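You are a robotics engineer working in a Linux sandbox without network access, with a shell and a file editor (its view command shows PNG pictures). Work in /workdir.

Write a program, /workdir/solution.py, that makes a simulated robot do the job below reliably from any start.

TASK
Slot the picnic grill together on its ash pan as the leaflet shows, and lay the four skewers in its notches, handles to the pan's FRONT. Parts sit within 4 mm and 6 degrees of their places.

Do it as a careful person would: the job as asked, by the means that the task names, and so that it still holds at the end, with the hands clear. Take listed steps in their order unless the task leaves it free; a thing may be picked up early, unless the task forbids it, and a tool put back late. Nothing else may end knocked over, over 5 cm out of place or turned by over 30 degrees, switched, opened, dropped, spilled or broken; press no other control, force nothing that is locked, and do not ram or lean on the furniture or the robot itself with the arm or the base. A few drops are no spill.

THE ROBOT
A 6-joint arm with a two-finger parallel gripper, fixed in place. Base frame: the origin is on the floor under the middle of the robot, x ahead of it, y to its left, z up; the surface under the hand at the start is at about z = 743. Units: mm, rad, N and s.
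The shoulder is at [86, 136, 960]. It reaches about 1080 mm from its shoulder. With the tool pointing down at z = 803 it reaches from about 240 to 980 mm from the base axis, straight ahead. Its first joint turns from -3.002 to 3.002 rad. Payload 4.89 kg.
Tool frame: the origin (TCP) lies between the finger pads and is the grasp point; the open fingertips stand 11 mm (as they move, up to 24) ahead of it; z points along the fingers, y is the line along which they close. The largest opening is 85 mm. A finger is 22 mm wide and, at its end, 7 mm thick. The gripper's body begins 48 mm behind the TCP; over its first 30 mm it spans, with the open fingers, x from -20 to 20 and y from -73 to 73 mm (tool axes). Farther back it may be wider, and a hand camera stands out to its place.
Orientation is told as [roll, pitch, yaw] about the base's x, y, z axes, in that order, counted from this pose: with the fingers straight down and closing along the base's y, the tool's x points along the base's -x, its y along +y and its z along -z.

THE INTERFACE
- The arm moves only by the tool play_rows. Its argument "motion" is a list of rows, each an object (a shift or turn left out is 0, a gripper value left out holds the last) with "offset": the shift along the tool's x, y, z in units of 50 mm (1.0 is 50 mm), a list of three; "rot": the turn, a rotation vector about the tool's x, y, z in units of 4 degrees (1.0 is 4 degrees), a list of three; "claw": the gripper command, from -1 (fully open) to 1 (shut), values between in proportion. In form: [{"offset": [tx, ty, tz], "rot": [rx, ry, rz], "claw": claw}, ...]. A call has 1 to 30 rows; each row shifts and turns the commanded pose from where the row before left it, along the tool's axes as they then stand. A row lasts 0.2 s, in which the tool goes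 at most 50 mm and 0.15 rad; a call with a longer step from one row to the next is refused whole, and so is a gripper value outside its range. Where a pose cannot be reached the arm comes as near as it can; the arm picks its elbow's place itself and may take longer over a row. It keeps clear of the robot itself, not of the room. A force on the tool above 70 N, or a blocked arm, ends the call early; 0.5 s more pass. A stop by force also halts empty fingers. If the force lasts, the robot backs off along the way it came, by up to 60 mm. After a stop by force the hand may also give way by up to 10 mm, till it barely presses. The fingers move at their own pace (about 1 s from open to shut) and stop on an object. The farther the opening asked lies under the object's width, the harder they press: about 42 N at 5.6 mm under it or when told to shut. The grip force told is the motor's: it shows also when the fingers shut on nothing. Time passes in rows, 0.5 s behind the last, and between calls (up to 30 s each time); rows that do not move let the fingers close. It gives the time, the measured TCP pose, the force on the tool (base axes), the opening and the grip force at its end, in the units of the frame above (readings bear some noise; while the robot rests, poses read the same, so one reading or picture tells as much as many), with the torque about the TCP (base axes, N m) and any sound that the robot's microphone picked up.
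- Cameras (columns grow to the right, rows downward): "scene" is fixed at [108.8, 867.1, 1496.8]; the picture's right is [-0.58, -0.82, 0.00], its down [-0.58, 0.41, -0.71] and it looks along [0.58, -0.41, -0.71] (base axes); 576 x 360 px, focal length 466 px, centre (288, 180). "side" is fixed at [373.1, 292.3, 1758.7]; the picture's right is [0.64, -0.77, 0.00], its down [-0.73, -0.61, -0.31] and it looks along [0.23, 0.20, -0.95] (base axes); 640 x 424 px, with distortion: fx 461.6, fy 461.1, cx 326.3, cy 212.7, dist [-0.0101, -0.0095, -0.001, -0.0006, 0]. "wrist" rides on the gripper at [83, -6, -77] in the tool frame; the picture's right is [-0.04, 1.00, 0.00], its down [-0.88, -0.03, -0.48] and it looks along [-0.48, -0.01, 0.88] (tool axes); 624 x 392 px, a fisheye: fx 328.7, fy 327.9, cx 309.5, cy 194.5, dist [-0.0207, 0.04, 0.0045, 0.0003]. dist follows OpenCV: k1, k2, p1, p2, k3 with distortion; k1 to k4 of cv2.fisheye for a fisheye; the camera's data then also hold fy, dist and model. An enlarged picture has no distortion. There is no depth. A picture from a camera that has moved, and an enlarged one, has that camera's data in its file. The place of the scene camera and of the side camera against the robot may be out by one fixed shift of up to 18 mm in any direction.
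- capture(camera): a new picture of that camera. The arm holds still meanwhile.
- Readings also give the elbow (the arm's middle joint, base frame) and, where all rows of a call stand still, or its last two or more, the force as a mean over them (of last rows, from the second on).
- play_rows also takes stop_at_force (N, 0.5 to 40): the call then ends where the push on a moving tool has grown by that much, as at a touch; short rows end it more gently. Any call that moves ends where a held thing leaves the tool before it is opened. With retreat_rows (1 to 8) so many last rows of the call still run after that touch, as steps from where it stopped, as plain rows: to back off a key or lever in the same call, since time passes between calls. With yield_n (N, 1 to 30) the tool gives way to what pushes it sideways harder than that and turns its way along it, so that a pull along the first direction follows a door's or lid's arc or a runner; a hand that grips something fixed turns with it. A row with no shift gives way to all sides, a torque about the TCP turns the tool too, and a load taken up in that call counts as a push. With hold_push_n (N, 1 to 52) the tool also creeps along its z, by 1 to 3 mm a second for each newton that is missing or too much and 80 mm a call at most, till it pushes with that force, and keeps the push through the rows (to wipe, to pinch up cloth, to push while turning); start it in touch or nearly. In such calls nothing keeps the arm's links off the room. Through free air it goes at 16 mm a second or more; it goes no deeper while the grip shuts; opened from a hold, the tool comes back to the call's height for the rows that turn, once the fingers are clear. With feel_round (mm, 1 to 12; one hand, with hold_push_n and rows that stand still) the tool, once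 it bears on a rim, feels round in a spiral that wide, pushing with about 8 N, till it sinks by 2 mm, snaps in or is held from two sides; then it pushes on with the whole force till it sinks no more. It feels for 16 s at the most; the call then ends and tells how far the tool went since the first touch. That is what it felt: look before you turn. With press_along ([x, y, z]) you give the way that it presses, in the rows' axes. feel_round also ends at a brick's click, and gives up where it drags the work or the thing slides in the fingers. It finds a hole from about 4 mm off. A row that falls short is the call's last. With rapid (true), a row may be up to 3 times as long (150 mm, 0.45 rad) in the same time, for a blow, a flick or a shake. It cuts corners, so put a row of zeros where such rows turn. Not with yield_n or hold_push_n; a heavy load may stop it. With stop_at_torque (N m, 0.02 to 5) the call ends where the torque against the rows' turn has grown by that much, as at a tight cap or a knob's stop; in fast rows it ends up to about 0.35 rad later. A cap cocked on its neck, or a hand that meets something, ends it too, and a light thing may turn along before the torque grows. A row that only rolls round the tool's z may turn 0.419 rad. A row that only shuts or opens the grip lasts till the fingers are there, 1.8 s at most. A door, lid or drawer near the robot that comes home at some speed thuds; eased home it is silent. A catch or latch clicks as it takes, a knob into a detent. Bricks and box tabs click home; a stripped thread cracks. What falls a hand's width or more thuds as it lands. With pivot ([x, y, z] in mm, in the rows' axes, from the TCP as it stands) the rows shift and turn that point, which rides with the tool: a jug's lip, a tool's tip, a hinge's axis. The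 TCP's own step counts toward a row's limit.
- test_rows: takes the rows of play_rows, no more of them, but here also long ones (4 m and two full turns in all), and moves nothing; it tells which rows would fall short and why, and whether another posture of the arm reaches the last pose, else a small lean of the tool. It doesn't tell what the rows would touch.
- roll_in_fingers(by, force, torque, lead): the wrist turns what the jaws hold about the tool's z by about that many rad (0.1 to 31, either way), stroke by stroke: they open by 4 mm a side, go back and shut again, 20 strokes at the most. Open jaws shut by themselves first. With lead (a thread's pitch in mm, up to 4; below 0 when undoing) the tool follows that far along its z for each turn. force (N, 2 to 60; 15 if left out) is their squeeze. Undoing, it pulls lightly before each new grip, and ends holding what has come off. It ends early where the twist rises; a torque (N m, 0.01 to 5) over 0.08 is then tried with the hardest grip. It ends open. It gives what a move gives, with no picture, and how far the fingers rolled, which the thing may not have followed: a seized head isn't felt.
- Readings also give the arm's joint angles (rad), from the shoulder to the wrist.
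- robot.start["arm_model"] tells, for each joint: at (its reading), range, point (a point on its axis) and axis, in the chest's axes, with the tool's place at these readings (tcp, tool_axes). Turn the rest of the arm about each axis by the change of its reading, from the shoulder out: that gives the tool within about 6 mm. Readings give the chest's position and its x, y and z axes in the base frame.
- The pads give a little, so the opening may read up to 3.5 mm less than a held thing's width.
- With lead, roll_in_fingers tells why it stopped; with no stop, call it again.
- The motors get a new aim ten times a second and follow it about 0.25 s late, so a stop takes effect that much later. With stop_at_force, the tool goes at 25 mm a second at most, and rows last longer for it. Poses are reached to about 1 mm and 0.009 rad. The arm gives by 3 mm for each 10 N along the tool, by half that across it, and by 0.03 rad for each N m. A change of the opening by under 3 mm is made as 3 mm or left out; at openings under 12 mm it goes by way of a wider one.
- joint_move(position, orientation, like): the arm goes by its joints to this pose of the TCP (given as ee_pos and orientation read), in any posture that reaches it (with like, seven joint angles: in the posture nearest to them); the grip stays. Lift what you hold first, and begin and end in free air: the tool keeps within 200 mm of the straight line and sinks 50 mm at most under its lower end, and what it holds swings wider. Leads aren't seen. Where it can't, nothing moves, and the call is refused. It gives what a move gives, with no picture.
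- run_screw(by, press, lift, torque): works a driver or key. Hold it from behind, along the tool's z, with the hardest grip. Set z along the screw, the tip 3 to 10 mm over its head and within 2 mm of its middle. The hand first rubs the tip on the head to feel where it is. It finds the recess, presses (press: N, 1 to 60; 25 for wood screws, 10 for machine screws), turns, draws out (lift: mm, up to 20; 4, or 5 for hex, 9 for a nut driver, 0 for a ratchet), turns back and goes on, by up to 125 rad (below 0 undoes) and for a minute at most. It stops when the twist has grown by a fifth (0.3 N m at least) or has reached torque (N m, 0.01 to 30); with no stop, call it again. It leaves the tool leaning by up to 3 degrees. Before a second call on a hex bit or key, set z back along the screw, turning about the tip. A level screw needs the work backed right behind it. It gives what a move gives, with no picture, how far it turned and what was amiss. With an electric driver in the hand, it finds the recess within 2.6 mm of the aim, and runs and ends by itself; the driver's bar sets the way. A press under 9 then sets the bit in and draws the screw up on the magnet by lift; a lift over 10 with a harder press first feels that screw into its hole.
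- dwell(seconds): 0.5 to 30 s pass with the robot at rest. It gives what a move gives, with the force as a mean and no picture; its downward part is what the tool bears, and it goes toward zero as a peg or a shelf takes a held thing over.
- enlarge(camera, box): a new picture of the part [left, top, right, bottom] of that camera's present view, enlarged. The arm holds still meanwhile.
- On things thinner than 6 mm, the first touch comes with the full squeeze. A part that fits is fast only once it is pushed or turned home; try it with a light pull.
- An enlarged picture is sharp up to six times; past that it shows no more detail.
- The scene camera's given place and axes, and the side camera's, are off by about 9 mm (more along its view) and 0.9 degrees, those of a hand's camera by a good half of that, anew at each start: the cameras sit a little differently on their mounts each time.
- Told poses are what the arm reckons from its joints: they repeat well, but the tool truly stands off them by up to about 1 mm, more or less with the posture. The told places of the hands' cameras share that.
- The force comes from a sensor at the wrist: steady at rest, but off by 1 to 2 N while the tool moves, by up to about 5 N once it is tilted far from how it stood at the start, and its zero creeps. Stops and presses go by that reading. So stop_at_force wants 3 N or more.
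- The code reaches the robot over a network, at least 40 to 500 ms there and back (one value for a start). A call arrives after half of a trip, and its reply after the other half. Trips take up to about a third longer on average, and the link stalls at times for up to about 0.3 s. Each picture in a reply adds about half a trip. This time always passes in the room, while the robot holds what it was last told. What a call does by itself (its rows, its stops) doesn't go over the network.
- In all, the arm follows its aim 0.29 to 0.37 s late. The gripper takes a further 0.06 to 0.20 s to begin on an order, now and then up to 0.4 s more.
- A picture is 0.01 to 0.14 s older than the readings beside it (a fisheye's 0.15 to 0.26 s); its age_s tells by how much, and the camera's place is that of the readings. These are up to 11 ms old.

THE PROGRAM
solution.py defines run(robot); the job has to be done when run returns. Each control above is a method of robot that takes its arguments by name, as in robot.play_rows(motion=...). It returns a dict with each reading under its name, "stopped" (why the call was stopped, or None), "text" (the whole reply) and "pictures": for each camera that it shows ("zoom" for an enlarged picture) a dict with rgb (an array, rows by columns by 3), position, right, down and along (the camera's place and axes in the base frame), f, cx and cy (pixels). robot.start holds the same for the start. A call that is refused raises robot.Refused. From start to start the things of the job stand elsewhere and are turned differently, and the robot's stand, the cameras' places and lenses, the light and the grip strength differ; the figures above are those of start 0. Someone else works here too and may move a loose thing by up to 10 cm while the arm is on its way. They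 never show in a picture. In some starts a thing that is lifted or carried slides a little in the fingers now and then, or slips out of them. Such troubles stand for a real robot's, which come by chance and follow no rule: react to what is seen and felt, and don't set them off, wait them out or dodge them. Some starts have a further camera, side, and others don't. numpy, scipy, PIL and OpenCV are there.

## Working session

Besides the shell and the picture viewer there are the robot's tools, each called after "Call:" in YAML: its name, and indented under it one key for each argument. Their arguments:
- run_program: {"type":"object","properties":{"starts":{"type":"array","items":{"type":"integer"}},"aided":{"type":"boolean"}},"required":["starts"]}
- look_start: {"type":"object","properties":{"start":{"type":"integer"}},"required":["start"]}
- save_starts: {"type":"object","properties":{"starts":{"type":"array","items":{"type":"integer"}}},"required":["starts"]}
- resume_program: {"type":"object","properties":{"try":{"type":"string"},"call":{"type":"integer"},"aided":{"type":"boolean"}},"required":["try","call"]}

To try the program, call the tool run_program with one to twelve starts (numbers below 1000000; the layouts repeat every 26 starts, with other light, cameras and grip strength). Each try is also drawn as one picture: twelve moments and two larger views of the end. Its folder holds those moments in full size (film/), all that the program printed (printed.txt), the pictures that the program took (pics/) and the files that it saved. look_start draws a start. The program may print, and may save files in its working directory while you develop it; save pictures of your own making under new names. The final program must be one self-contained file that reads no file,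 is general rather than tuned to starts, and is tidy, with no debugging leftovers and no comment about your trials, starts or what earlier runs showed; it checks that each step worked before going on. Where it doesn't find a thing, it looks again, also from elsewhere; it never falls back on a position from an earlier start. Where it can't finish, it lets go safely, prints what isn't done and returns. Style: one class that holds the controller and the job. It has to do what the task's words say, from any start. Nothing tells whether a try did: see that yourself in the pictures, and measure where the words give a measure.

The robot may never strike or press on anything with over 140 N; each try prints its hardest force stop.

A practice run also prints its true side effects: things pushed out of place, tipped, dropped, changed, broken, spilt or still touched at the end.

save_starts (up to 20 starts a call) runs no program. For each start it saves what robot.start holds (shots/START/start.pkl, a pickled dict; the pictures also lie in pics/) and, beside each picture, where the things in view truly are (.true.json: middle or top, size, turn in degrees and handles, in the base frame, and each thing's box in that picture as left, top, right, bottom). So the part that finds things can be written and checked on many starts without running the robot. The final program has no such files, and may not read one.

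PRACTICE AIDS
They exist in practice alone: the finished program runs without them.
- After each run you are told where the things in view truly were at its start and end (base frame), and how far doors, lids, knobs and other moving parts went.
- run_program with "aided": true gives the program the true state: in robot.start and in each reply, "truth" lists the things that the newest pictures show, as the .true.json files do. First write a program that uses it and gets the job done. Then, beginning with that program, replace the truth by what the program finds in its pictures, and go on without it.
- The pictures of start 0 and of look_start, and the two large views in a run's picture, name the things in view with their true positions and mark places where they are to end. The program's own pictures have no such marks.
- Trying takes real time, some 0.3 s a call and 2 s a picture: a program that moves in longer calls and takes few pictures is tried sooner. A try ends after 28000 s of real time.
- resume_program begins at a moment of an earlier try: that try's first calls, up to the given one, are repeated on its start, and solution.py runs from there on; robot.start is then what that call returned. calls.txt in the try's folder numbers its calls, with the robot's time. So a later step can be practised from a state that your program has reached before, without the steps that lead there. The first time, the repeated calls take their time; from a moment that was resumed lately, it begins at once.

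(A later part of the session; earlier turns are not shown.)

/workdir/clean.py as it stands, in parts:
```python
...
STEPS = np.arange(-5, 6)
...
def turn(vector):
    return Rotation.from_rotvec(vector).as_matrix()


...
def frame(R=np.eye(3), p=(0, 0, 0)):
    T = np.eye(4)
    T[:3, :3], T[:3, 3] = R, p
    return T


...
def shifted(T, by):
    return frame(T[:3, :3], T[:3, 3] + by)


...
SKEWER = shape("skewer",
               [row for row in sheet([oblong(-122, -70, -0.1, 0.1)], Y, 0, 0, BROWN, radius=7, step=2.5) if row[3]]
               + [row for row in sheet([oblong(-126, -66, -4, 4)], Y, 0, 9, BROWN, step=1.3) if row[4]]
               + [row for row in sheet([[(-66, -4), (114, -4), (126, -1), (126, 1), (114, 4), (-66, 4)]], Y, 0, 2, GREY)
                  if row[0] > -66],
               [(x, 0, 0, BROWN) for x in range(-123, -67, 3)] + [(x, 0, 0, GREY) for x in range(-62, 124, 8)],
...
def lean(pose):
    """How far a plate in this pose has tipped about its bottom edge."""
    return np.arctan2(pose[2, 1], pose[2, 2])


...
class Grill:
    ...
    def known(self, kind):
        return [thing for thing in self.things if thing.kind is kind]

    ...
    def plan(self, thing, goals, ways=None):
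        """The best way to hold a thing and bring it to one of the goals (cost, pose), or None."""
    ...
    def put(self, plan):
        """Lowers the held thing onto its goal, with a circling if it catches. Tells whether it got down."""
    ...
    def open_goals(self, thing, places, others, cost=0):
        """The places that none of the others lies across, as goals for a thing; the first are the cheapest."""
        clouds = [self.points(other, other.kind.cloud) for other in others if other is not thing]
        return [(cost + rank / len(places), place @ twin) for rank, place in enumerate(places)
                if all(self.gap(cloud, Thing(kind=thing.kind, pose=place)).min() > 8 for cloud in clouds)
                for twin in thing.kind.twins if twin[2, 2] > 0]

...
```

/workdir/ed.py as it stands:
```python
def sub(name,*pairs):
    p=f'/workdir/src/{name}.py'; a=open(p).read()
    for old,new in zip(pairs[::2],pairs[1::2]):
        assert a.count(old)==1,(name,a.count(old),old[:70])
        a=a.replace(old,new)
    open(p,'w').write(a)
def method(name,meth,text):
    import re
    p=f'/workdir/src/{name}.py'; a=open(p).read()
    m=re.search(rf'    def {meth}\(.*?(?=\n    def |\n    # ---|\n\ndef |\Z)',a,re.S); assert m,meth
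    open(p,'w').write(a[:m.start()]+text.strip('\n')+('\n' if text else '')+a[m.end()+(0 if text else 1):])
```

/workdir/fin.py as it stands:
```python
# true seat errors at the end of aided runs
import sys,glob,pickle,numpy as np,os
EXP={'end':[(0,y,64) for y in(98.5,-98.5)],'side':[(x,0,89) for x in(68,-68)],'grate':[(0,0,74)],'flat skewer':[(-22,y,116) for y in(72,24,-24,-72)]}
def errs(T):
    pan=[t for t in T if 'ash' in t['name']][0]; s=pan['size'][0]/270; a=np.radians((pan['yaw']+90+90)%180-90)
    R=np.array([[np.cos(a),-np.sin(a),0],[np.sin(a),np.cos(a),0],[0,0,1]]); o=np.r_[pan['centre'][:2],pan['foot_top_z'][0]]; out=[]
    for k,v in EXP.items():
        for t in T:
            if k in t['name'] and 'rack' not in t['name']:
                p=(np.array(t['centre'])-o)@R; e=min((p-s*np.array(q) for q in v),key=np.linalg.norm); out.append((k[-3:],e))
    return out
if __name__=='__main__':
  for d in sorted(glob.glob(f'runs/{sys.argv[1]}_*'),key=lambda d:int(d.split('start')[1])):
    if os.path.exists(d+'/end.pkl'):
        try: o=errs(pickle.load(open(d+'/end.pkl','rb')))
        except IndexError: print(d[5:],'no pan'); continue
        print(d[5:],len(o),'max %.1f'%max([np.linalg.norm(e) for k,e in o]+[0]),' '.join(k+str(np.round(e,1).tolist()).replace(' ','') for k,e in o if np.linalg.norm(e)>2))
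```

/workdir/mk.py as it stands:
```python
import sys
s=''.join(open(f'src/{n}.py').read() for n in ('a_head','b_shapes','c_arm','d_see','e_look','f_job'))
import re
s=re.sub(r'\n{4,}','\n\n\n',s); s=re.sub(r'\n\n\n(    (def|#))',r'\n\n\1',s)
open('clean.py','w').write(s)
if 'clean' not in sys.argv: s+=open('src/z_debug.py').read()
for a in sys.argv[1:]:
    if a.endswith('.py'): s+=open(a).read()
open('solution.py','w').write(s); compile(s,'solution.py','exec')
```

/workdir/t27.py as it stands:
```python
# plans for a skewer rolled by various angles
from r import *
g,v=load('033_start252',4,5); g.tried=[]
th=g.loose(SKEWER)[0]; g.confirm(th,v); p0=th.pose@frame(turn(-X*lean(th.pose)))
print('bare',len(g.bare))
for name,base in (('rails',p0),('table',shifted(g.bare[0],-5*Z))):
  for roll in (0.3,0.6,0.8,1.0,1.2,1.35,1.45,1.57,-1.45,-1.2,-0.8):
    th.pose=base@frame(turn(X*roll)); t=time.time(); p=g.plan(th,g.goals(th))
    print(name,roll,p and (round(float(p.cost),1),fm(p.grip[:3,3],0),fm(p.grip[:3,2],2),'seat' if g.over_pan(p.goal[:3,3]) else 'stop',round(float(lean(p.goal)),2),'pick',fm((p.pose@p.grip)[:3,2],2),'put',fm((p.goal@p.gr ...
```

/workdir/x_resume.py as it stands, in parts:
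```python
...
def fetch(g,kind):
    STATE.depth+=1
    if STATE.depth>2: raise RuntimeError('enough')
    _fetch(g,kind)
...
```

```bash
cd /workdir && python3 - <<'E'
import ed
ed.sub('f_job',
'''        for spot, tilt, roll, under in product(handle + blade, STEPS[1::2] * 0.15, STEPS * 0.16, (15, 11, 5.5, 3)):
''','''        rolls = [*STEPS * 0.16] + [-lean(thing.pose)] * int(abs(lean(thing.pose)) > 1.1)
        for spot, tilt, roll, under in product(handle + blade, STEPS[1::2] * 0.15, rolls, (15, 11, 5.5, 3)):
''',
'(3 if width > 10 else 50) * roll ** 2','(3 if width > 10 else 50) * min(roll ** 2, 0.7)',
'''            stops = self.open_goals(thing, self.bare, self.known(SKEWER), 8)
''','''            stops = self.open_goals(thing, self.bare, self.known(SKEWER), 8)
            if abs(lean(pose)) > 0.9:
                stops.append((thing.tries / 2, shifted(pose @ frame(turn(-0.6 * np.sign(lean(pose)) * X)), 5 * Z)))
''',
'''        """Where a loose thing may go: to a free seat, or else to a place where it can be gripped anew."""
''','''        """Where a loose thing may go: to a free seat, or else to a place where it can be gripped anew.

        A skewer that stands on its blade's edge may be tipped where it is, so that it comes to lie flat.
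        """
''',
'''        elif not self.put(plan) and self.held:
''','''        elif not self.put(plan) and self.held:
            self.tried.append(plan.pose @ plan.grip)
''')
ed.sub('b_shapes','How far a plate in this pose has tipped about its bottom edge.','How far a plate in this pose has tipped about its bottom edge, or a skewer about its length.')
E
python3 mk.py x_resume.py && python3 t27.py
```

```text
bare 2
rails 0.3 (0.2, '[-87 2 13]', '[0.00 -0.16 -0.99]', 'seat', -0.0, 'pick', '[0.00 0.14 -0.99]', 'put', '[0.02 -0.16 -0.99]') 0.1
rails 0.6 (1.1, '[-87 5 16]', '[0.00 -0.31 -0.95]', 'seat', -0.0, 'pick', '[0.01 0.28 -0.96]', 'put', '[0.04 -0.31 -0.95]') 0.1
rails 0.8 (2.3, '[-87 6 18]', '[0.00 -0.31 -0.95]', 'seat', -0.0, 'pick', '[0.01 0.46 -0.89]', 'put', '[0.04 -0.31 -0.95]') 0.1
rails 1.0 (2.8, '[-81 12 16]', '[-0.30 -0.57 -0.77]', 'stop', 0.4, 'pick', '[-0.29 0.34 -0.89]', 'put', '[-0.30 -0.22 -0.93]') 0.1
rails 1.2 (3.4, '[-87 13 13]', '[0.00 -0.72 -0.70]', 'stop', 0.6, 'pick', '[0.01 0.39 -0.92]', 'put', '[-0.00 -0.20 -0.98]') 0.1
rails 1.35 (4.2, '[-94 11 2]', '[0.56 -0.81 -0.18]', 'stop', 0.75, 'pick', '[0.56 -0.01 -0.83]', 'put', '[0.55 -0.48 -0.68]') 0.1
rails 1.45 (4.2, '[-94 11 1]', '[0.56 -0.82 -0.10]', 'stop', 0.85, 'pick', '[0.56 -0.01 -0.83]', 'put', '[0.55 -0.48 -0.68]') 0.1
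rails 1.57 (4.2, '[-94 11 0]', '[0.56 -0.83 -0.00]', 'stop', 0.97, 'pick', '[0.56 -0.01 -0.83]', 'put', '[0.55 -0.48 -0.68]') 0.2
rails -1.45 (2.2, '[-87 -13 2]', '[0.00 0.99 -0.12]', 'stop', -0.85, 'pick', '[-0.00 0.00 -1.00]', 'put', '[0.01 0.56 -0.83]') 0.1
rails -1.2 (2.2, '[-87 -12 5]', '[0.00 0.93 -0.36]', 'stop', -0.6, 'pick', '[-0.00 0.00 -1.00]', 'put', '[0.01 0.56 -0.83]') 0.1
rails -0.8 (1.4, '[-87 -8 10]', '[0.00 0.60 -0.80]', 'seat', -0.0, 'pick', '[-0.00 -0.16 -0.99]', 'put', '[-0.08 0.59 -0.80]') 0.1
table 0.3 (1.6, '[-87 6 18]', '[0.00 -0.31 -0.95]', 'seat', -0.0, 'pick', '[-0.00 -0.02 -1.00]', 'put', '[0.04 -0.31 -0.95]') 0.1
table 0.6 (3.6, '[-87 9 18]', '[0.00 -0.46 -0.89]', 'seat', -0.0, 'pick', '[0.00 0.12 -0.99]', 'put', '[0.06 -0.46 -0.89]') 0.1
table 0.8 (11.1, '[-87 13 13]', '[0.00 -0.72 -0.70]', 'stop', 0.0, 'pick', '[0.00 -0.00 -1.00]', 'put', '[-0.02 -0.72 -0.70]') 0.3
table 1.0 (5.3, '[-87 15 15]', '[0.00 -0.72 -0.70]', 'stop', 0.4, 'pick', '[0.00 0.20 -0.98]', 'put', '[-0.01 -0.39 -0.92]') 0.1
table 1.2 (3.3, '[-87 17 7]', '[0.00 -0.93 -0.36]', 'stop', 0.6, 'pick', '[0.00 -0.00 -1.00]', 'put', '[-0.01 -0.56 -0.83]') 0.0
table 1.35 (3.3, '[-87 18 4]', '[0.00 -0.98 -0.22]', 'stop', 0.75, 'pick', '[-0.00 -0.00 -1.00]', 'put', '[-0.01 -0.56 -0.83]') 0.0
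table 1.45 (3.3, '[-87 18 2]', '[0.00 -0.99 -0.12]', 'stop', 0.85, 'pick', '[0.00 -0.00 -1.00]', 'put', '[-0.01 -0.56 -0.83]') 0.0
table 1.57 (3.3, '[-87 18 0]', '[0.00 -1.00 -0.00]', 'stop', 0.97, 'pick', '[0.00 -0.00 -1.00]', 'put', '[-0.01 -0.56 -0.83]') 0.0
table -1.45 None 0.1
table -1.2 None 0.1
table -0.8 (3.1, '[-87 -13 13]', '[0.00 0.72 -0.70]', 'seat', -0.0, 'pick', '[-0.00 0.00 -1.00]', 'put', '[-0.10 0.71 -0.70]') 0.1
```

Call:
resume_program:
  try: "030_start252"
  call: 373
  aided: true

```text
start 252: the program ran to its end; ended at 1109 s after 65 calls; force stops 0; side effects: none; picture: runs/034_start252/film.png
truly, at the start (base frame, mm): steel ash pan middle [536.0, 358.0, 759.0], turned -82.0 degrees; black end plate middle [559.0, 780.0, 811.0], turned 7.0 degrees; red side plate middle [574.0, 650.0, 786.0], turned -173.0 degrees; black end plate middle [566.0, 714.0, 811.0], turned 7.0 degrees; red side plate middle [582.0, 584.0, 786.0], turned -173.0 degrees; fire grate middle [568.0, -7.0, 764.0], turned 179.0 degrees; flat skewer middle [577.0, 196.0, 763.0], turned -104.0 degrees; flat skewer middle [572.0, 148.0, 763.0], turned -91.0 degrees; flat skewer middle [577.0, 112.0, 763.0], turned -91.0 degrees; flat skewer middle [570.0, 80.0, 763.0], turned -91.0 degrees; plate rack middle [570.0, 686.0, 758.0], turned -83.0 degrees
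truly, at the end (base frame, mm): steel ash pan middle [536.0, 358.0, 759.0], turned -82.0 degrees; black end plate middle [523.0, 458.0, 806.0], turned 8.0 degrees; red side plate middle [468.0, 348.0, 832.0], turned 98.0 degrees; black end plate middle [550.0, 258.0, 806.0], turned -172.0 degrees; red side plate middle [605.0, 367.0, 832.0], turned 98.0 degrees; fire grate middle [537.0, 357.0, 816.0], turned -82.0 degrees; flat skewer middle [504.0, 427.0, 860.0], turned -82.0 degrees; flat skewer middle [511.0, 379.0, 860.0], turned -82.0 degrees; flat skewer middle [568.0, 118.0, 763.0], turned 89.0 degrees; flat skewer middle [517.0, 330.0, 860.0], turned -82.0 degrees; picnic grill leaflet middle [889.0, 424.0, 873.0], turned -97.0 degrees; plate rack middle [570.0, 686.0, 758.0], turned -83.0 degrees; skewer board middle [570.0, 64.0, 751.0], turned -91.0 degrees
Not done: skewer; enough.
```

```bash
cd /workdir && cat runs/034_start252/log.txt | cut -c1-220
```

```text
955#6 find v3 skewer ske s0.70 t77/90 e[0.4 -0.2 1.5] y179.7 
969#10 confirm v5 True ske s0.63 t77/90 e[0.3 -0.5 0.6] y179.4  
986#17 fingers shut 14.4 
986#17 take skewer True cost 4.9 G[-94 11 2] z[0.56 -0.80 -0.19] lean 1.34 to 1.34 goal 0.74 open 28 spare 44 off[0.5 0.1 0.2] w14.4 g25.0 F[1.5 0.2 -0.3] 
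1018#27 put True left[0.5 0.2 -0.3] F[0.9 -0.5 -1.2] held True 
1035#35 confirm v7 True ash s0.40 t0/0 e[0.1 -0.6 0.1] y-0.1  
1035#35 confirm v7 True ske s0.74 t0/0 e[-0.1 -0.2 -0.5] y-0.3 seat[0.1 -0.5 0.1] a0.3 
1035#35 confirm v7 True ske s0.72 t0/0 e[-0.4 -0.8 -0.2] y-0.2 seat[0.1 -0.5 0.5] a0.1 
1035#35 confirm v7 True ske s0.79 t0/0 e[-0.3 -0.7 -0.0] y-0.0 seat[-0.5 -0.7 0.6] a0.2 
1043#39 confirm v9 True ske s0.60 t88/90 e[-0.4 -0.0 0.4] y96.6  
1061#46 fingers shut 14.4 
1061#46 take skewer True cost 4.8 G[-94 11 0] z[0.56 -0.82 -0.03] lean 1.53 to 1.53 goal 0.93 open 28 spare 43 off[-1.2 -0.7 -1.4] w14.4 g25.2 F[1.2 0.2 -1.0] 
1093#56 put True left[-0.1 0.2 0.3] F[0.1 -0.5 -1.5] held True 
1109#64 confirm v11 True ash s0.40 t0/0 e[-0.1 -0.5 0.1] y-0.1  
1109#64 confirm v11 True ske s0.74 t0/0 e[-0.3 0.1 -0.5] y-0.4 seat[0.1 -0.3 0.1] a0.3 
1109#64 confirm v11 True ske s0.73 t0/0 e[-0.5 -0.4 -0.3] y-0.2 seat[0.1 -0.2 0.3] a0.2 
1109#64 confirm v11 True ske s0.76 t0/0 e[-0.3 -0.3 -0.3] y-0.0 seat[-0.4 -0.4 0.3] a0.2 
1109#64 END cpu 11 mem 255
```

```bash
cd /workdir && python3 - <<'E'
import ed
ed.sub('f_job',
'''        rolls = [*STEPS * 0.16] + [-lean(thing.pose)] * int(abs(lean(thing.pose)) > 1.1)
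''','''        now = lean(thing.pose)
        rolls = [*STEPS * 0.16] + ([0.3 * np.sign(now) - now] if abs(now) > 1.1 else [])
''',
'shifted(pose @ frame(turn(-0.6 * np.sign(lean(pose)) * X)), 5 * Z)))','shifted(pose @ frame(turn(-0.6 * np.sign(lean(pose)) * X)), -1.5 * Z)))')
E
python3 mk.py x_resume.py && python3 t27.py | grep -v " 0\.[368] "
```

```text
bare 2
rails 1.0 (2.8, '[-81 12 16]', '[-0.30 -0.57 -0.77]', 'stop', 0.4, 'pick', '[-0.29 0.34 -0.89]', 'put', '[-0.30 -0.22 -0.93]') 0.1
rails 1.2 (3.4, '[-87 13 13]', '[0.00 -0.72 -0.70]', 'stop', 0.6, 'pick', '[0.01 0.39 -0.92]', 'put', '[-0.00 -0.20 -0.98]') 0.1
rails 1.35 (4.4, '[-81 17 9]', '[-0.30 -0.83 -0.48]', 'stop', 0.75, 'pick', '[-0.29 0.29 -0.91]', 'put', '[-0.30 -0.28 -0.91]') 0.1
rails 1.45 (4.4, '[-81 17 8]', '[-0.30 -0.87 -0.39]', 'stop', 0.85, 'pick', '[-0.29 0.29 -0.91]', 'put', '[-0.30 -0.28 -0.91]') 0.1
rails 1.57 (4.4, '[-81 18 6]', '[-0.30 -0.91 -0.28]', 'stop', 0.97, 'pick', '[-0.29 0.29 -0.91]', 'put', '[-0.30 -0.28 -0.91]') 0.1
rails -1.45 (4.1, '[-81 -17 8]', '[-0.30 0.87 -0.39]', 'stop', -0.85, 'pick', '[-0.30 -0.28 -0.91]', 'put', '[-0.29 0.29 -0.91]') 0.1
rails -1.2 (4.1, '[-81 -15 12]', '[-0.30 0.75 -0.59]', 'stop', -0.6, 'pick', '[-0.30 -0.28 -0.91]', 'put', '[-0.29 0.29 -0.91]') 0.1
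rails -0.8 (1.4, '[-87 -8 10]', '[0.00 0.60 -0.80]', 'seat', -0.0, 'pick', '[-0.00 -0.16 -0.99]', 'put', '[-0.08 0.59 -0.80]') 0.0
table 1.0 (5.3, '[-87 15 15]', '[0.00 -0.72 -0.70]', 'stop', 0.4, 'pick', '[0.00 0.20 -0.98]', 'put', '[-0.01 -0.39 -0.92]') 0.1
table 1.2 None 0.2
table 1.35 None 0.1
table 1.45 None 0.1
table 1.57 None 0.2
table -1.45 None 0.1
table -1.2 None 0.1
table -0.8 (3.1, '[-87 -13 13]', '[0.00 0.72 -0.70]', 'seat', -0.0, 'pick', '[-0.00 0.00 -1.00]', 'put', '[-0.10 0.71 -0.70]') 0.1
```

Call:
resume_program:
  try: "030_start252"
  call: 373
  aided: true

```text
start 252: the program ran to its end; ended at 1084 s after 59 calls; force stops 0; side effects: none; picture: runs/035_start252/film.png
truly, at the start (base frame, mm): steel ash pan middle [536.0, 358.0, 759.0], turned -82.0 degrees; black end plate middle [559.0, 780.0, 811.0], turned 7.0 degrees; red side plate middle [574.0, 650.0, 786.0], turned -173.0 degrees; black end plate middle [566.0, 714.0, 811.0], turned 7.0 degrees; red side plate middle [582.0, 584.0, 786.0], turned -173.0 degrees; fire grate middle [568.0, -7.0, 764.0], turned 179.0 degrees; flat skewer middle [577.0, 196.0, 763.0], turned -104.0 degrees; flat skewer middle [572.0, 148.0, 763.0], turned -91.0 degrees; flat skewer middle [577.0, 112.0, 763.0], turned -91.0 degrees; flat skewer middle [570.0, 80.0, 763.0], turned -91.0 degrees; plate rack middle [570.0, 686.0, 758.0], turned -83.0 degrees
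truly, at the end (base frame, mm): steel ash pan middle [536.0, 358.0, 759.0], turned -82.0 degrees; black end plate middle [523.0, 458.0, 806.0], turned 8.0 degrees; red side plate middle [468.0, 348.0, 832.0], turned 98.0 degrees; black end plate middle [550.0, 258.0, 806.0], turned -172.0 degrees; red side plate middle [605.0, 367.0, 832.0], turned 98.0 degrees; fire grate middle [537.0, 357.0, 816.0], turned -82.0 degrees; flat skewer middle [504.0, 427.0, 860.0], turned -82.0 degrees; flat skewer middle [511.0, 379.0, 860.0], turned -82.0 degrees; flat skewer middle [563.0, 119.0, 763.0], turned -91.0 degrees; flat skewer middle [517.0, 330.0, 860.0], turned -82.0 degrees; picnic grill leaflet middle [889.0, 424.0, 873.0], turned -97.0 degrees; plate rack middle [570.0, 686.0, 758.0], turned -83.0 degrees; skewer board middle [570.0, 64.0, 751.0], turned -91.0 degrees
Not done: skewer; enough.
```

```bash
cd /workdir && cat runs/035_start252/log.txt | cut -c1-220
```

```text
955#6 find v3 skewer ske s0.76 t88/90 e[0.5 0.0 0.4] y179.7 
968#10 confirm v5 True ske s0.56 t88/90 e[0.5 0.3 0.2] y179.8  
986#17 fingers shut 14.4 
986#17 take skewer True cost 4.7 G[-81 -18 6] z[-0.30 0.90 -0.32] lean -1.53 to -1.53 goal -0.93 open 28 spare 277 off[-1.3 -0.7 -0.6] w14.4 g24.6 F[0.6 0.8 -0.2] 
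1020#27 put True left[-0.6 0.3 0.1] F[0.8 1.4 2.6] held True 
1036#35 confirm v7 True ash s0.39 t0/0 e[0.0 -0.6 0.1] y-0.2  
1036#35 confirm v7 True ske s0.74 t0/0 e[-0.2 0.5 -1.1] y-0.3 seat[0.1 0.2 -0.4] a0.2 
1036#35 confirm v7 True ske s0.74 t0/0 e[-0.3 -0.1 -0.9] y-0.2 seat[0.3 0.2 -0.2] a0.2 
1036#35 confirm v7 True ske s0.75 t0/0 e[-0.2 -0.2 -0.8] y-0.0 seat[-0.3 -0.1 -0.1] a0.2 
1044#39 confirm v9 True ske s0.77 t8/0 e[-0.2 -0.3 0.6] y0.0  
1061#46 fingers shut 14.1 
1061#46 take skewer True cost 0.2 G[-87 -2 13] z[0.00 0.16 -0.99] lean -0.14 to -0.14 goal -0.00 open 28 spare 175 off[-0.2 -0.4 -0.7] w14.1 g25.0 F[0.7 0.3 -0.4] 
1071#50 !! ['stopped in row 8: the held thing left the tool; the commanded pose is now the measured one'] [480.1, 119.0, 850.8]
1071#50 play stop stopped in row 8: the held thing left the tool; the commanded pose is now the measured one [-0.1 -0.1 -74.5] [0.4 0.4 -0.6] [-0.04 0.07 0.01]
1071#50 travel STOP [42 -148 -77] F[0.4 0.4 -0.6] 
1071#50 put False left[42.0 -148.4 -22.0] F[0.4 0.4 -0.6] held False 
1084#58 confirm v11 True ash s0.39 t0/0 e[0.1 -0.4 0.1] y-0.1  
1084#58 confirm v11 True ske s0.75 t0/0 e[-0.1 -0.1 -0.4] y-0.3 seat[0.1 -0.6 0.3] a0.3 
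1084#58 confirm v11 True ske s0.74 t0/0 e[-0.3 -0.6 -0.2] y-0.2 seat[0.2 -0.5 0.4] a0.1 
1084#58 confirm v11 True ske s0.73 t0/0 e[-0.1 -0.5 -0.1] y-0.0 seat[-0.4 -0.6 0.5] a0.1 
1084#58 END cpu 11 mem 253
```

```bash
cd /workdir && python3 - <<'E'
import ed
ed.sub('f_job','[0.3 * np.sign(now) - now] if abs(now) > 1.1','[0.2 * np.sign(now) - now] if abs(now) > 1')
E
sed -i 's/STATE.depth>2/STATE.depth>4/' x_resume.py; python3 mk.py x_resume.py && python3 t27.py | grep -v " 0\.[368] "
```

```text
bare 2
rails 1.0 (2.8, '[-81 12 16]', '[-0.30 -0.57 -0.77]', 'stop', 0.4, 'pick', '[-0.29 0.34 -0.89]', 'put', '[-0.30 -0.22 -0.93]') 0.1
rails 1.2 (3.4, '[-87 13 13]', '[0.00 -0.72 -0.70]', 'stop', 0.6, 'pick', '[0.01 0.39 -0.92]', 'put', '[-0.00 -0.20 -0.98]') 0.1
rails 1.35 (4.5, '[-87 14 14]', '[0.00 -0.72 -0.70]', 'stop', 0.75, 'pick', '[0.01 0.52 -0.85]', 'put', '[-0.00 -0.05 -1.00]') 0.1
rails 1.45 (5.2, '[-99 17 6]', '[0.56 -0.78 -0.26]', 'stop', 0.85, 'pick', '[0.57 0.15 -0.81]', 'put', '[0.56 -0.33 -0.76]') 0.1
rails 1.57 (5.2, '[-99 17 4]', '[0.56 -0.81 -0.16]', 'stop', 0.97, 'pick', '[0.57 0.15 -0.81]', 'put', '[0.56 -0.33 -0.76]') 0.1
rails -1.45 (2.3, '[-87 -12 4]', '[0.00 0.95 -0.32]', 'stop', -0.85, 'pick', '[-0.00 -0.20 -0.98]', 'put', '[0.01 0.39 -0.92]') 0.0
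rails -1.2 (2.3, '[-87 -11 7]', '[0.00 0.84 -0.54]', 'stop', -0.6, 'pick', '[-0.00 -0.20 -0.98]', 'put', '[0.01 0.39 -0.92]') 0.0
rails -0.8 (1.4, '[-87 -8 10]', '[0.00 0.60 -0.80]', 'seat', -0.0, 'pick', '[-0.00 -0.16 -0.99]', 'put', '[-0.08 0.59 -0.80]') 0.0
table 1.0 (5.3, '[-87 15 15]', '[0.00 -0.72 -0.70]', 'stop', 0.4, 'pick', '[0.00 0.20 -0.98]', 'put', '[-0.01 -0.39 -0.92]') 0.1
table 1.2 (5.5, '[-87 18 11]', '[0.00 -0.84 -0.54]', 'stop', 0.6, 'pick', '[0.00 0.20 -0.98]', 'put', '[-0.01 -0.39 -0.92]') 0.1
table 1.35 (5.5, '[-87 19 9]', '[0.00 -0.91 -0.41]', 'stop', 0.75, 'pick', '[0.00 0.20 -0.98]', 'put', '[-0.01 -0.39 -0.92]') 0.1
table 1.45 (5.5, '[-87 20 7]', '[0.00 -0.95 -0.32]', 'stop', 0.85, 'pick', '[0.00 0.20 -0.98]', 'put', '[-0.01 -0.39 -0.92]') 0.1
table 1.57 (5.5, '[-87 21 4]', '[0.00 -0.98 -0.20]', 'stop', 0.97, 'pick', '[0.00 0.20 -0.98]', 'put', '[-0.01 -0.39 -0.92]') 0.1
table -1.45 None 0.1
table -1.2 (4.7, '[-87 -18 11]', '[0.00 0.84 -0.54]', 'seat', -0.0, 'pick', '[-0.00 -0.20 -0.98]', 'put', '[-0.12 0.83 -0.54]') 0.1
table -0.8 (3.1, '[-87 -13 13]', '[0.00 0.72 -0.70]', 'seat', -0.0, 'pick', '[-0.00 0.00 -1.00]', 'put', '[-0.10 0.71 -0.70]') 0.1
```

Call:
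resume_program:
  try: "030_start252"
  call: 373
  aided: true

```text
start 252: the program ran to its end; ended at 1110 s after 68 calls; force stops 0; side effects: none; picture: runs/036_start252/film.png
truly, at the start (base frame, mm): steel ash pan middle [536.0, 358.0, 759.0], turned -82.0 degrees; black end plate middle [559.0, 780.0, 811.0], turned 7.0 degrees; red side plate middle [574.0, 650.0, 786.0], turned -173.0 degrees; black end plate middle [566.0, 714.0, 811.0], turned 7.0 degrees; red side plate middle [582.0, 584.0, 786.0], turned -173.0 degrees; fire grate middle [568.0, -7.0, 764.0], turned 179.0 degrees; flat skewer middle [577.0, 196.0, 763.0], turned -104.0 degrees; flat skewer middle [572.0, 148.0, 763.0], turned -91.0 degrees; flat skewer middle [577.0, 112.0, 763.0], turned -91.0 degrees; flat skewer middle [570.0, 80.0, 763.0], turned -91.0 degrees; plate rack middle [570.0, 686.0, 758.0], turned -83.0 degrees
truly, at the end (base frame, mm): steel ash pan middle [536.0, 358.0, 759.0], turned -82.0 degrees; black end plate middle [523.0, 458.0, 806.0], turned 8.0 degrees; red side plate middle [468.0, 348.0, 832.0], turned 98.0 degrees; black end plate middle [550.0, 258.0, 806.0], turned -172.0 degrees; red side plate middle [605.0, 367.0, 832.0], turned 98.0 degrees; fire grate middle [537.0, 357.0, 816.0], turned -82.0 degrees; flat skewer middle [504.0, 427.0, 860.0], turned -82.0 degrees; flat skewer middle [511.0, 379.0, 860.0], turned -82.0 degrees; flat skewer middle [523.0, 281.0, 860.0], turned -83.0 degrees; flat skewer middle [517.0, 330.0, 860.0], turned -82.0 degrees; picnic grill leaflet middle [889.0, 424.0, 873.0], turned -97.0 degrees; plate rack middle [570.0, 686.0, 758.0], turned -83.0 degrees; skewer board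 middle [570.0, 64.0, 751.0], turned -91.0 degrees
The grill is built and the four skewers lie in its notches.
```

```bash
cd /workdir && cat runs/036_start252/log.txt | grep -v "seat\[" | cut -c1-220
```

```text
955#6 find v3 skewer ske s0.61 t79/90 e[0.5 -0.1 -0.7] y179.7 
969#10 confirm v5 True ske s0.57 t79/90 e[0.4 0.8 0.5] y-180.0  
986#17 fingers shut 14.1 
986#17 take skewer True cost 2.8 G[-87 -12 5] z[0.00 0.92 -0.38] lean -1.38 to -1.38 goal -0.78 open 28 spare 196 off[-0.5 -0.1 -0.5] w14.1 g24.8 F[0.4 -0.1 0.5] 
1021#27 put True left[0.4 0.2 1.1] F[0.4 1.4 2.4] held True 
1036#35 confirm v7 True ash s0.40 t0/0 e[0.0 -0.6 0.1] y-0.2  
1044#39 confirm v9 True ske s0.75 t1/0 e[-0.3 -0.3 0.8] y-0.4  
1062#46 fingers shut 14.1 
1062#46 take skewer True cost 0.1 G[-87 0 13] z[0.00 0.00 -1.00] lean 0.01 to 0.01 goal -0.00 open 28 spare 177 off[1.1 0.7 -0.2] w14.1 g24.5 F[0.7 0.4 -0.2] 
1088#56 check_grip v12 ske s0.60 t14/15 e[1.1 -0.2 -0.5] y-0.1 G[-89.3 0.0 14.6] z[0.00 0.00 -1.00] 
1099#60 put True left[0.4 0.4 -0.2] F[0.2 0.0 -0.7] held True 
1110#67 confirm v14 True ash s0.35 t0/0 e[-0.0 -0.6 0.1] y-0.1  
1110#67 END cpu 12 mem 267
```

```bash
cd /workdir && python3 mk.py && df -h . | tail -1
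```

```text
/dev/vda        252G   17G   65G  21% /
```

Call:
run_program:
  starts: [259,260,261,262,263,264,265,266]
  aided: true

```text
start 259: the program ran to its end; ended at 1638 s after 483 calls; force stops 1, the hardest at 141 N; side effects: none; picture: runs/037_start259/film.png
truly, at the start (base frame, mm): steel ash pan middle [542.0, 329.0, 751.0], turned -88.0 degrees; black end plate middle [537.0, 745.0, 804.0], turned 5.0 degrees; red side plate middle [549.0, 614.0, 778.0], turned -175.0 degrees; black end plate middle [543.0, 678.0, 804.0], turned 5.0 degrees; red side plate middle [555.0, 547.0, 778.0], turned -175.0 degrees; fire grate middle [557.0, -45.0, 758.0], turned 1.0 degrees; flat skewer middle [554.0, 132.0, 756.0], turned -89.0 degrees; flat skewer middle [554.0, 100.0, 756.0], turned -89.0 degrees; flat skewer middle [555.0, 68.0, 756.0], turned -89.0 degrees; flat skewer middle [555.0, 35.0, 756.0], turned -89.0 degrees; skewer board middle [555.0, 20.0, 744.0], turned -89.0 degrees
truly, at the end (base frame, mm): steel ash pan middle [542.0, 329.0, 751.0], turned -88.0 degrees; black end plate middle [537.0, 431.0, 799.0], turned 2.0 degrees; red side plate middle [471.0, 326.0, 825.0], turned -87.0 degrees; black end plate middle [546.0, 227.0, 799.0], turned -178.0 degrees; red side plate middle [612.0, 332.0, 825.0], turned 93.0 degrees; fire grate middle [541.0, 328.0, 809.0], turned 92.0 degrees; flat skewer middle [517.0, 352.0, 853.0], turned -88.0 degrees; flat skewer middle [515.0, 402.0, 853.0], turned -87.0 degrees; flat skewer middle [520.0, 303.0, 853.0], turned -87.0 degrees; flat skewer middle [523.0, 253.0, 853.0], turned -88.0 degrees; plate rack middle [546.0, 649.0, 749.0], turned -85.0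 degrees; picnic grill leaflet middle [893.0, 356.0, 865.0], turned -108.0 degrees
The grill is built and the four skewers lie in its notches.

start 260: the program ran to its end; ended at 2429 s after 600 calls; force stops 0; side effects: none; picture: runs/037_start260/film.png
truly, at the start (base frame, mm): steel ash pan middle [692.0, 452.0, 762.0], turned -81.0 degrees; black end plate middle [623.0, 859.0, 814.0], turned -173.0 degrees; red side plate middle [612.0, 725.0, 789.0], turned 162.0 degrees; black end plate middle [632.0, 791.0, 814.0], turned -173.0 degrees; red side plate middle [650.0, 654.0, 789.0], turned -173.0 degrees; fire grate middle [700.0, 70.0, 767.0], turned 5.0 degrees; flat skewer middle [637.0, 273.0, 748.0], turned -85.0 degrees; flat skewer middle [687.0, 212.0, 765.0], turned -85.0 degrees; flat skewer middle [690.0, 181.0, 765.0], turned -85.0 degrees; flat skewer middle [693.0, 149.0, 765.0], turned -85.0 degrees
truly, at the end (base frame, mm): steel ash pan middle [692.0, 452.0, 762.0], turned -81.0 degrees; black end plate middle [708.0, 350.0, 810.0], turned -171.0 degrees; red side plate middle [763.0, 462.0, 836.0], turned -82.0 degrees; black end plate middle [677.0, 554.0, 810.0], turned 8.0 degrees; red side plate middle [622.0, 442.0, 836.0], turned -82.0 degrees; fire grate middle [693.0, 452.0, 820.0], turned 98.0 degrees; flat skewer middle [658.0, 524.0, 864.0], turned -82.0 degrees; flat skewer middle [666.0, 475.0, 864.0], turned -82.0 degrees; flat skewer middle [680.0, 375.0, 864.0], turned -82.0 degrees; flat skewer middle [673.0, 423.0, 864.0], turned -82.0 degrees; picnic grill leaflet middle [986.0, 498.0, 875.0], turned -86.0 degrees; plate rack middle [636.0, 758.0, 760.0], turned -83.0 degrees
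truly, parts that move: brown carton left bottom flap turns from 90 (shut) to 0 (open) degrees: 0 at the start, 0 to 0 on the way, 0 at the end; brown carton front bottom flap turns from 90 (shut) to 0 (open) degrees: 0 at the start, 0 to 0 on the way, 0 at the end
The grill is built and the four skewers lie in its notches.

start 261: the program ran to its end; ended at 1214 s after 428 calls; force stops 0; side effects: none; picture: runs/037_start261/film.png
truly, at the start (base frame, mm): steel ash pan middle [639.0, 414.0, 755.0], turned -84.0 degrees; black end plate middle [584.0, 855.0, 805.0], turned -1.0 degrees; red side plate middle [587.0, 736.0, 780.0], turned 19.0 degrees; black end plate middle [583.0, 791.0, 805.0], turned -1.0 degrees; red side plate middle [581.0, 666.0, 780.0], turned 179.0 degrees; fire grate middle [641.0, 50.0, 761.0], turned -178.0 degrees; flat skewer middle [635.0, 230.0, 762.0], turned -88.0 degrees; flat skewer middle [645.0, 199.0, 762.0], turned -89.0 degrees; flat skewer middle [637.0, 165.0, 762.0], turned -88.0 degrees; flat skewer middle [649.0, 138.0, 762.0], turned -89.0 degrees; skewer board middle [639.0, 117.0, 749.0], turned -88.0 degrees
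truly, at the end (base frame, mm): steel ash pan middle [639.0, 414.0, 755.0], turned -84.0 degrees; black end plate middle [629.0, 510.0, 800.0], turned 6.0 degrees; red side plate middle [573.0, 407.0, 825.0], turned 96.0 degrees; black end plate middle [649.0, 318.0, 800.0], turned -174.0 degrees; red side plate middle [706.0, 421.0, 825.0], turned -84.0 degrees; fire grate middle [640.0, 414.0, 810.0], turned 96.0 degrees; flat skewer middle [616.0, 435.0, 851.0], turned -84.0 degrees; flat skewer middle [612.0, 482.0, 851.0], turned -84.0 degrees; flat skewer middle [625.0, 341.0, 851.0], turned -85.0 degrees; flat skewer middle [620.0, 388.0, 851.0], turned -84.0 degrees; picnic grill leaflet middle [976.0, 488.0, 870.0], turned -96.0 degrees; plate rack middle [582.0, 753.0, 753.0], turned -91.0 degrees; skewer board middle [639.0, 117.0, 749.0], turned -88.0 degrees
The grill is built and the four skewers lie in its notches.

start 262: the program ran to its end; ended at 1101 s after 399 calls; force stops 0; side effects: none; picture: runs/037_start262/film.png
truly, at the start (base frame, mm): steel ash pan middle [553.0, 339.0, 761.0], turned -84.0 degrees; black end plate middle [514.0, 738.0, 813.0], turned 4.0 degrees; red side plate middle [523.0, 609.0, 788.0], turned -176.0 degrees; black end plate middle [519.0, 672.0, 813.0], turned 4.0 degrees; red side plate middle [528.0, 543.0, 788.0], turned -176.0 degrees; fire grate middle [537.0, -42.0, 767.0], turned 174.0 degrees; flat skewer middle [557.0, 141.0, 767.0], turned -96.0 degrees; flat skewer middle [553.0, 108.0, 767.0], turned -96.0 degrees; flat skewer middle [550.0, 75.0, 767.0], turned -96.0 degrees; flat skewer middle [546.0, 42.0, 767.0], turned -96.0 degrees; skewer board middle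 [544.0, 26.0, 755.0], turned -96.0 degrees
truly, at the end (base frame, mm): steel ash pan middle [553.0, 340.0, 761.0], turned -83.0 degrees; black end plate middle [542.0, 439.0, 808.0], turned 7.0 degrees; red side plate middle [485.0, 332.0, 834.0], turned 97.0 degrees; black end plate middle [565.0, 240.0, 808.0], turned -173.0 degrees; red side plate middle [622.0, 348.0, 834.0], turned 97.0 degrees; fire grate middle [554.0, 340.0, 818.0], turned 97.0 degrees; flat skewer middle [523.0, 410.0, 861.0], turned -83.0 degrees; flat skewer middle [528.0, 361.0, 861.0], turned -83.0 degrees; flat skewer middle [535.0, 313.0, 861.0], turned -83.0 degrees; flat skewer middle [539.0, 264.0, 861.0], turned -83.0 degrees; plate rack middle [521.0, 646.0, 760.0], turned -86.0 degrees; picnic grill leaflet middle [889.0, 321.0, 876.0], turned -78.0 degrees
The grill is built and the four skewers lie in its notches.

start 263: the program ran to its end; ended at 1046 s after 397 calls; force stops 0; side effects: none; picture: runs/037_start263/film.png
truly, at the start (base frame, mm): steel ash pan middle [673.0, 334.0, 755.0], turned -87.0 degrees; black end plate middle [651.0, 707.0, 803.0], turned -1.0 degrees; red side plate middle [650.0, 587.0, 779.0], turned -1.0 degrees; black end plate middle [651.0, 646.0, 803.0], turned -1.0 degrees; red side plate middle [650.0, 506.0, 779.0], turned 5.0 degrees; fire grate middle [685.0, -64.0, 761.0], turned -177.0 degrees; flat skewer middle [651.0, 173.0, 742.0], turned 91.0 degrees; flat skewer middle [670.0, 93.0, 762.0], turned -90.0 degrees; flat skewer middle [695.0, 62.0, 762.0], turned -85.0 degrees; flat skewer middle [693.0, 25.0, 762.0], turned -87.0 degrees; skewer board middle [693.0, 9.0, 749.0], turned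 -87.0 degrees
truly, at the end (base frame, mm): steel ash pan middle [672.0, 335.0, 755.0], turned -87.0 degrees; black end plate middle [668.0, 428.0, 798.0], turned 3.0 degrees; red side plate middle [737.0, 338.0, 822.0], turned -88.0 degrees; black end plate middle [676.0, 242.0, 798.0], turned -177.0 degrees; red side plate middle [608.0, 332.0, 822.0], turned 92.0 degrees; fire grate middle [672.0, 336.0, 808.0], turned 92.0 degrees; flat skewer middle [652.0, 357.0, 848.0], turned -88.0 degrees; flat skewer middle [649.0, 402.0, 848.0], turned -88.0 degrees; flat skewer middle [652.0, 311.0, 848.0], turned -87.0 degrees; flat skewer middle [654.0, 266.0, 848.0], turned -88.0 degrees; plate rack middle [651.0, 619.0, 753.0], turned -91.0 degrees; picnic grill leaflet middle [1005.0, 364.0, 870.0], turned -99.0 degrees
The grill is built and the four skewers lie in its notches.

start 264: the program ran to its end; ended at 2914 s after 731 calls; force stops 0; side effects: none; picture: runs/037_start264/film.png
truly, at the start (base frame, mm): steel ash pan middle [659.0, 313.0, 751.0], turned -101.0 degrees; black end plate middle [705.0, 727.0, 805.0], turned -5.0 degrees; red side plate middle [692.0, 593.0, 778.0], turned 175.0 degrees; black end plate middle [698.0, 659.0, 805.0], turned -5.0 degrees; red side plate middle [685.0, 524.0, 778.0], turned 175.0 degrees; fire grate middle [648.0, -62.0, 757.0], turned -4.0 degrees; flat skewer middle [662.0, 117.0, 755.0], turned -94.0 degrees; flat skewer middle [660.0, 85.0, 755.0], turned -94.0 degrees; flat skewer middle [682.0, 65.0, 755.0], turned 86.0 degrees; flat skewer middle [655.0, 19.0, 755.0], turned -94.0 degrees; skewer board middle [654.0, 4.0, 743.0], turned -94.0 degrees
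truly, at the end (base frame, mm): steel ash pan middle [659.0, 313.0, 751.0], turned -101.0 degrees; black end plate middle [680.0, 415.0, 800.0], turned -11.0 degrees; red side plate middle [588.0, 327.0, 826.0], turned -101.0 degrees; black end plate middle [639.0, 210.0, 800.0], turned 169.0 degrees; red side plate middle [730.0, 299.0, 826.0], turned 79.0 degrees; fire grate middle [658.0, 313.0, 810.0], turned 79.0 degrees; flat skewer middle [643.0, 341.0, 855.0], turned -101.0 degrees; flat skewer middle [632.0, 291.0, 855.0], turned -101.0 degrees; flat skewer middle [622.0, 243.0, 855.0], turned -101.0 degrees; flat skewer middle [651.0, 391.0, 855.0], turned -101.0 degrees; plate rack middle [695.0, 629.0, 749.0], turned -95.0 degrees; picnic grill leaflet middle [1014.0, 263.0, 864.0], turned -91.0 degrees
The grill is built and the four skewers lie in its notches.

start 265: the program ran to its end; ended at 1005 s after 382 calls; force stops 0; side effects: none; picture: runs/037_start265/film.png
truly, at the start (base frame, mm): steel ash pan middle [647.0, 274.0, 749.0], turned -82.0 degrees; black end plate middle [717.0, 685.0, 801.0], turned -15.0 degrees; red side plate middle [684.0, 560.0, 776.0], turned 165.0 degrees; black end plate middle [701.0, 622.0, 801.0], turned -15.0 degrees; red side plate middle [668.0, 497.0, 776.0], turned 165.0 degrees; fire grate middle [690.0, -115.0, 755.0], turned -157.0 degrees; flat skewer middle [645.0, 82.0, 755.0], turned -81.0 degrees; flat skewer middle [631.0, 42.0, 755.0], turned -76.0 degrees; flat skewer middle [662.0, 12.0, 755.0], turned -76.0 degrees; flat skewer middle [669.0, -19.0, 755.0], turned -76.0 degrees; skewer board middle [672.0, -32.0, 743.0], turned -77.0 degrees
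truly, at the end (base frame, mm): steel ash pan middle [647.0, 274.0, 749.0], turned -82.0 degrees; black end plate middle [632.0, 373.0, 796.0], turned 8.0 degrees; red side plate middle [579.0, 264.0, 821.0], turned -82.0 degrees; black end plate middle [662.0, 176.0, 796.0], turned -172.0 degrees; red side plate middle [715.0, 284.0, 821.0], turned -82.0 degrees; fire grate middle [647.0, 274.0, 806.0], turned 98.0 degrees; flat skewer middle [615.0, 343.0, 849.0], turned -82.0 degrees; flat skewer middle [621.0, 295.0, 849.0], turned -82.0 degrees; flat skewer middle [629.0, 248.0, 849.0], turned -81.0 degrees; flat skewer middle [637.0, 198.0, 849.0], turned -82.0 degrees; plate rack middle [694.0, 595.0, 748.0], turned -105.0 degrees; picnic grill leaflet middle [999.0, 267.0, 864.0], turned -85.0 degrees; skewer board middle [672.0, -32.0, 743.0], turned -77.0 degrees
The grill is built and the four skewers lie in its notches.

start 266: the program ran to its end; ended at 833 s after 343 calls; force stops 0; side effects: none; picture: runs/037_start266/film.png
truly, at the start (base frame, mm): steel ash pan middle [556.0, 428.0, 764.0], turned -83.0 degrees; black end plate middle [502.0, 816.0, 813.0], turned 12.0 degrees; red side plate middle [529.0, 696.0, 789.0], turned 12.0 degrees; black end plate middle [516.0, 755.0, 813.0], turned 12.0 degrees; red side plate middle [542.0, 634.0, 789.0], turned -168.0 degrees; fire grate middle [562.0, 66.0, 770.0], turned -176.0 degrees; flat skewer middle [548.0, 250.0, 770.0], turned -85.0 degrees; flat skewer middle [552.0, 208.0, 770.0], turned -86.0 degrees; flat skewer middle [554.0, 177.0, 770.0], turned -86.0 degrees; flat skewer middle [556.0, 146.0, 770.0], turned -86.0 degrees; plate rack middle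 [522.0, 729.0, 763.0], turned -78.0 degrees; skewer board middle [557.0, 131.0, 758.0], turned -86.0 degrees
truly, at the end (base frame, mm): steel ash pan middle [556.0, 428.0, 764.0], turned -83.0 degrees; black end plate middle [544.0, 522.0, 809.0], turned 7.0 degrees; red side plate middle [490.0, 420.0, 833.0], turned -83.0 degrees; black end plate middle [567.0, 333.0, 809.0], turned -173.0 degrees; red side plate middle [621.0, 435.0, 833.0], turned 97.0 degrees; fire grate middle [556.0, 426.0, 818.0], turned -83.0 degrees; flat skewer middle [526.0, 494.0, 859.0], turned -83.0 degrees; flat skewer middle [532.0, 448.0, 859.0], turned -83.0 degrees; flat skewer middle [536.0, 402.0, 859.0], turned -83.0 degrees; flat skewer middle [543.0, 356.0, 859.0], turned -83.0 degrees; picnic grill leaflet middle [888.0, 444.0, 879.0], turned -71.0 degrees; plate rack middle [521.0, 730.0, 763.0], turned -78.0 degrees; skewer board middle [557.0, 132.0, 758.0], turned -86.0 degrees
The grill is built and the four skewers lie in its notches.
```

```bash
cd /workdir && python3 fin.py 037; grep -H '!!\|STOP\|NONE\|False' runs/037_*/log.txt | cut -c10-180 | head -50
```

```text
037_start259 9 max 1.9 
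037_start260 9 max 2.0 
037_start261 9 max 1.9 
037_start262 9 max 1.2 
037_start263 9 max 2.3 wer[2.0,0.3,1.0]
037_start264 9 max 2.7 wer[2.3,-1.1,0.7]
037_start265 9 max 2.0 wer[1.8,-0.8,0.3]
037_start266 9 max 2.1 ate[-0.2,-2.0,-0.5]
start259/log.txt:1233#324 !! ['stopped: the force on the tool passed its limit at 141 N (the readings are from after the stop); the commanded'] [559.0, -74.6, 767.4]
start259/log.txt:1304#352 confirm v56 False ske s0.41 t0/0 e[-4.3 -10.9 0.8] y1.0  
start260/log.txt:2160#499 confirm v63 False ske s0.00 t0/0 e[-2.4 -13.4 0.5] y3.1  
start261/log.txt:495#178 !! ['stopped in row 12: the held thing left the tool; the commanded pose is now the measured one'] [580.0, 654.8, 881.5]
start261/log.txt:495#178 travel STOP [-127 234 -58] F[-0.7 -0.7 -0.3] 
start261/log.txt:495#178 put False left[-126.6 234.4 50.2] F[-0.7 -0.7 -0.3] held False 
start264/log.txt:324#121 !! ['stopped in row 24: the held thing left the tool; the commanded pose is now the measured one'] [641.2, 204.2, 903.2]
start264/log.txt:324#121 travel STOP [3 1 -2] F[0.1 0.7 0.1] 
start264/log.txt:324#121 put False left[3.3 0.7 67.6] F[0.1 0.7 0.1] held False 
start264/log.txt:2397#539 confirm v59 False ske s0.23 t0/0 e[-4.2 20.4 1.5] y3.0  
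start264/log.txt:2638#627 !! ['stopped in row 10: the held thing left the tool; the commanded pose is now the measured one'] [765.7, 22.2, 794.5]
start264/log.txt:2638#627 lift False F[-0.6 -1.4 0.3] 
start264/log.txt:2810#690 confirm v98 False ske s0.39 t3/0 e[3.8 8.5 1.4] y10.5  
start265/log.txt:469#175 !! ['stopped in row 8: the held thing left the tool; the commanded pose is now the measured one'] [684.5, 562.2, 858.2]
start265/log.txt:469#175 travel STOP [105 297 -79] F[-0.5 -0.5 0.3] 
start265/log.txt:469#175 put False left[105.4 297.2 28.9] F[-0.5 -0.5 0.3] held False 
```

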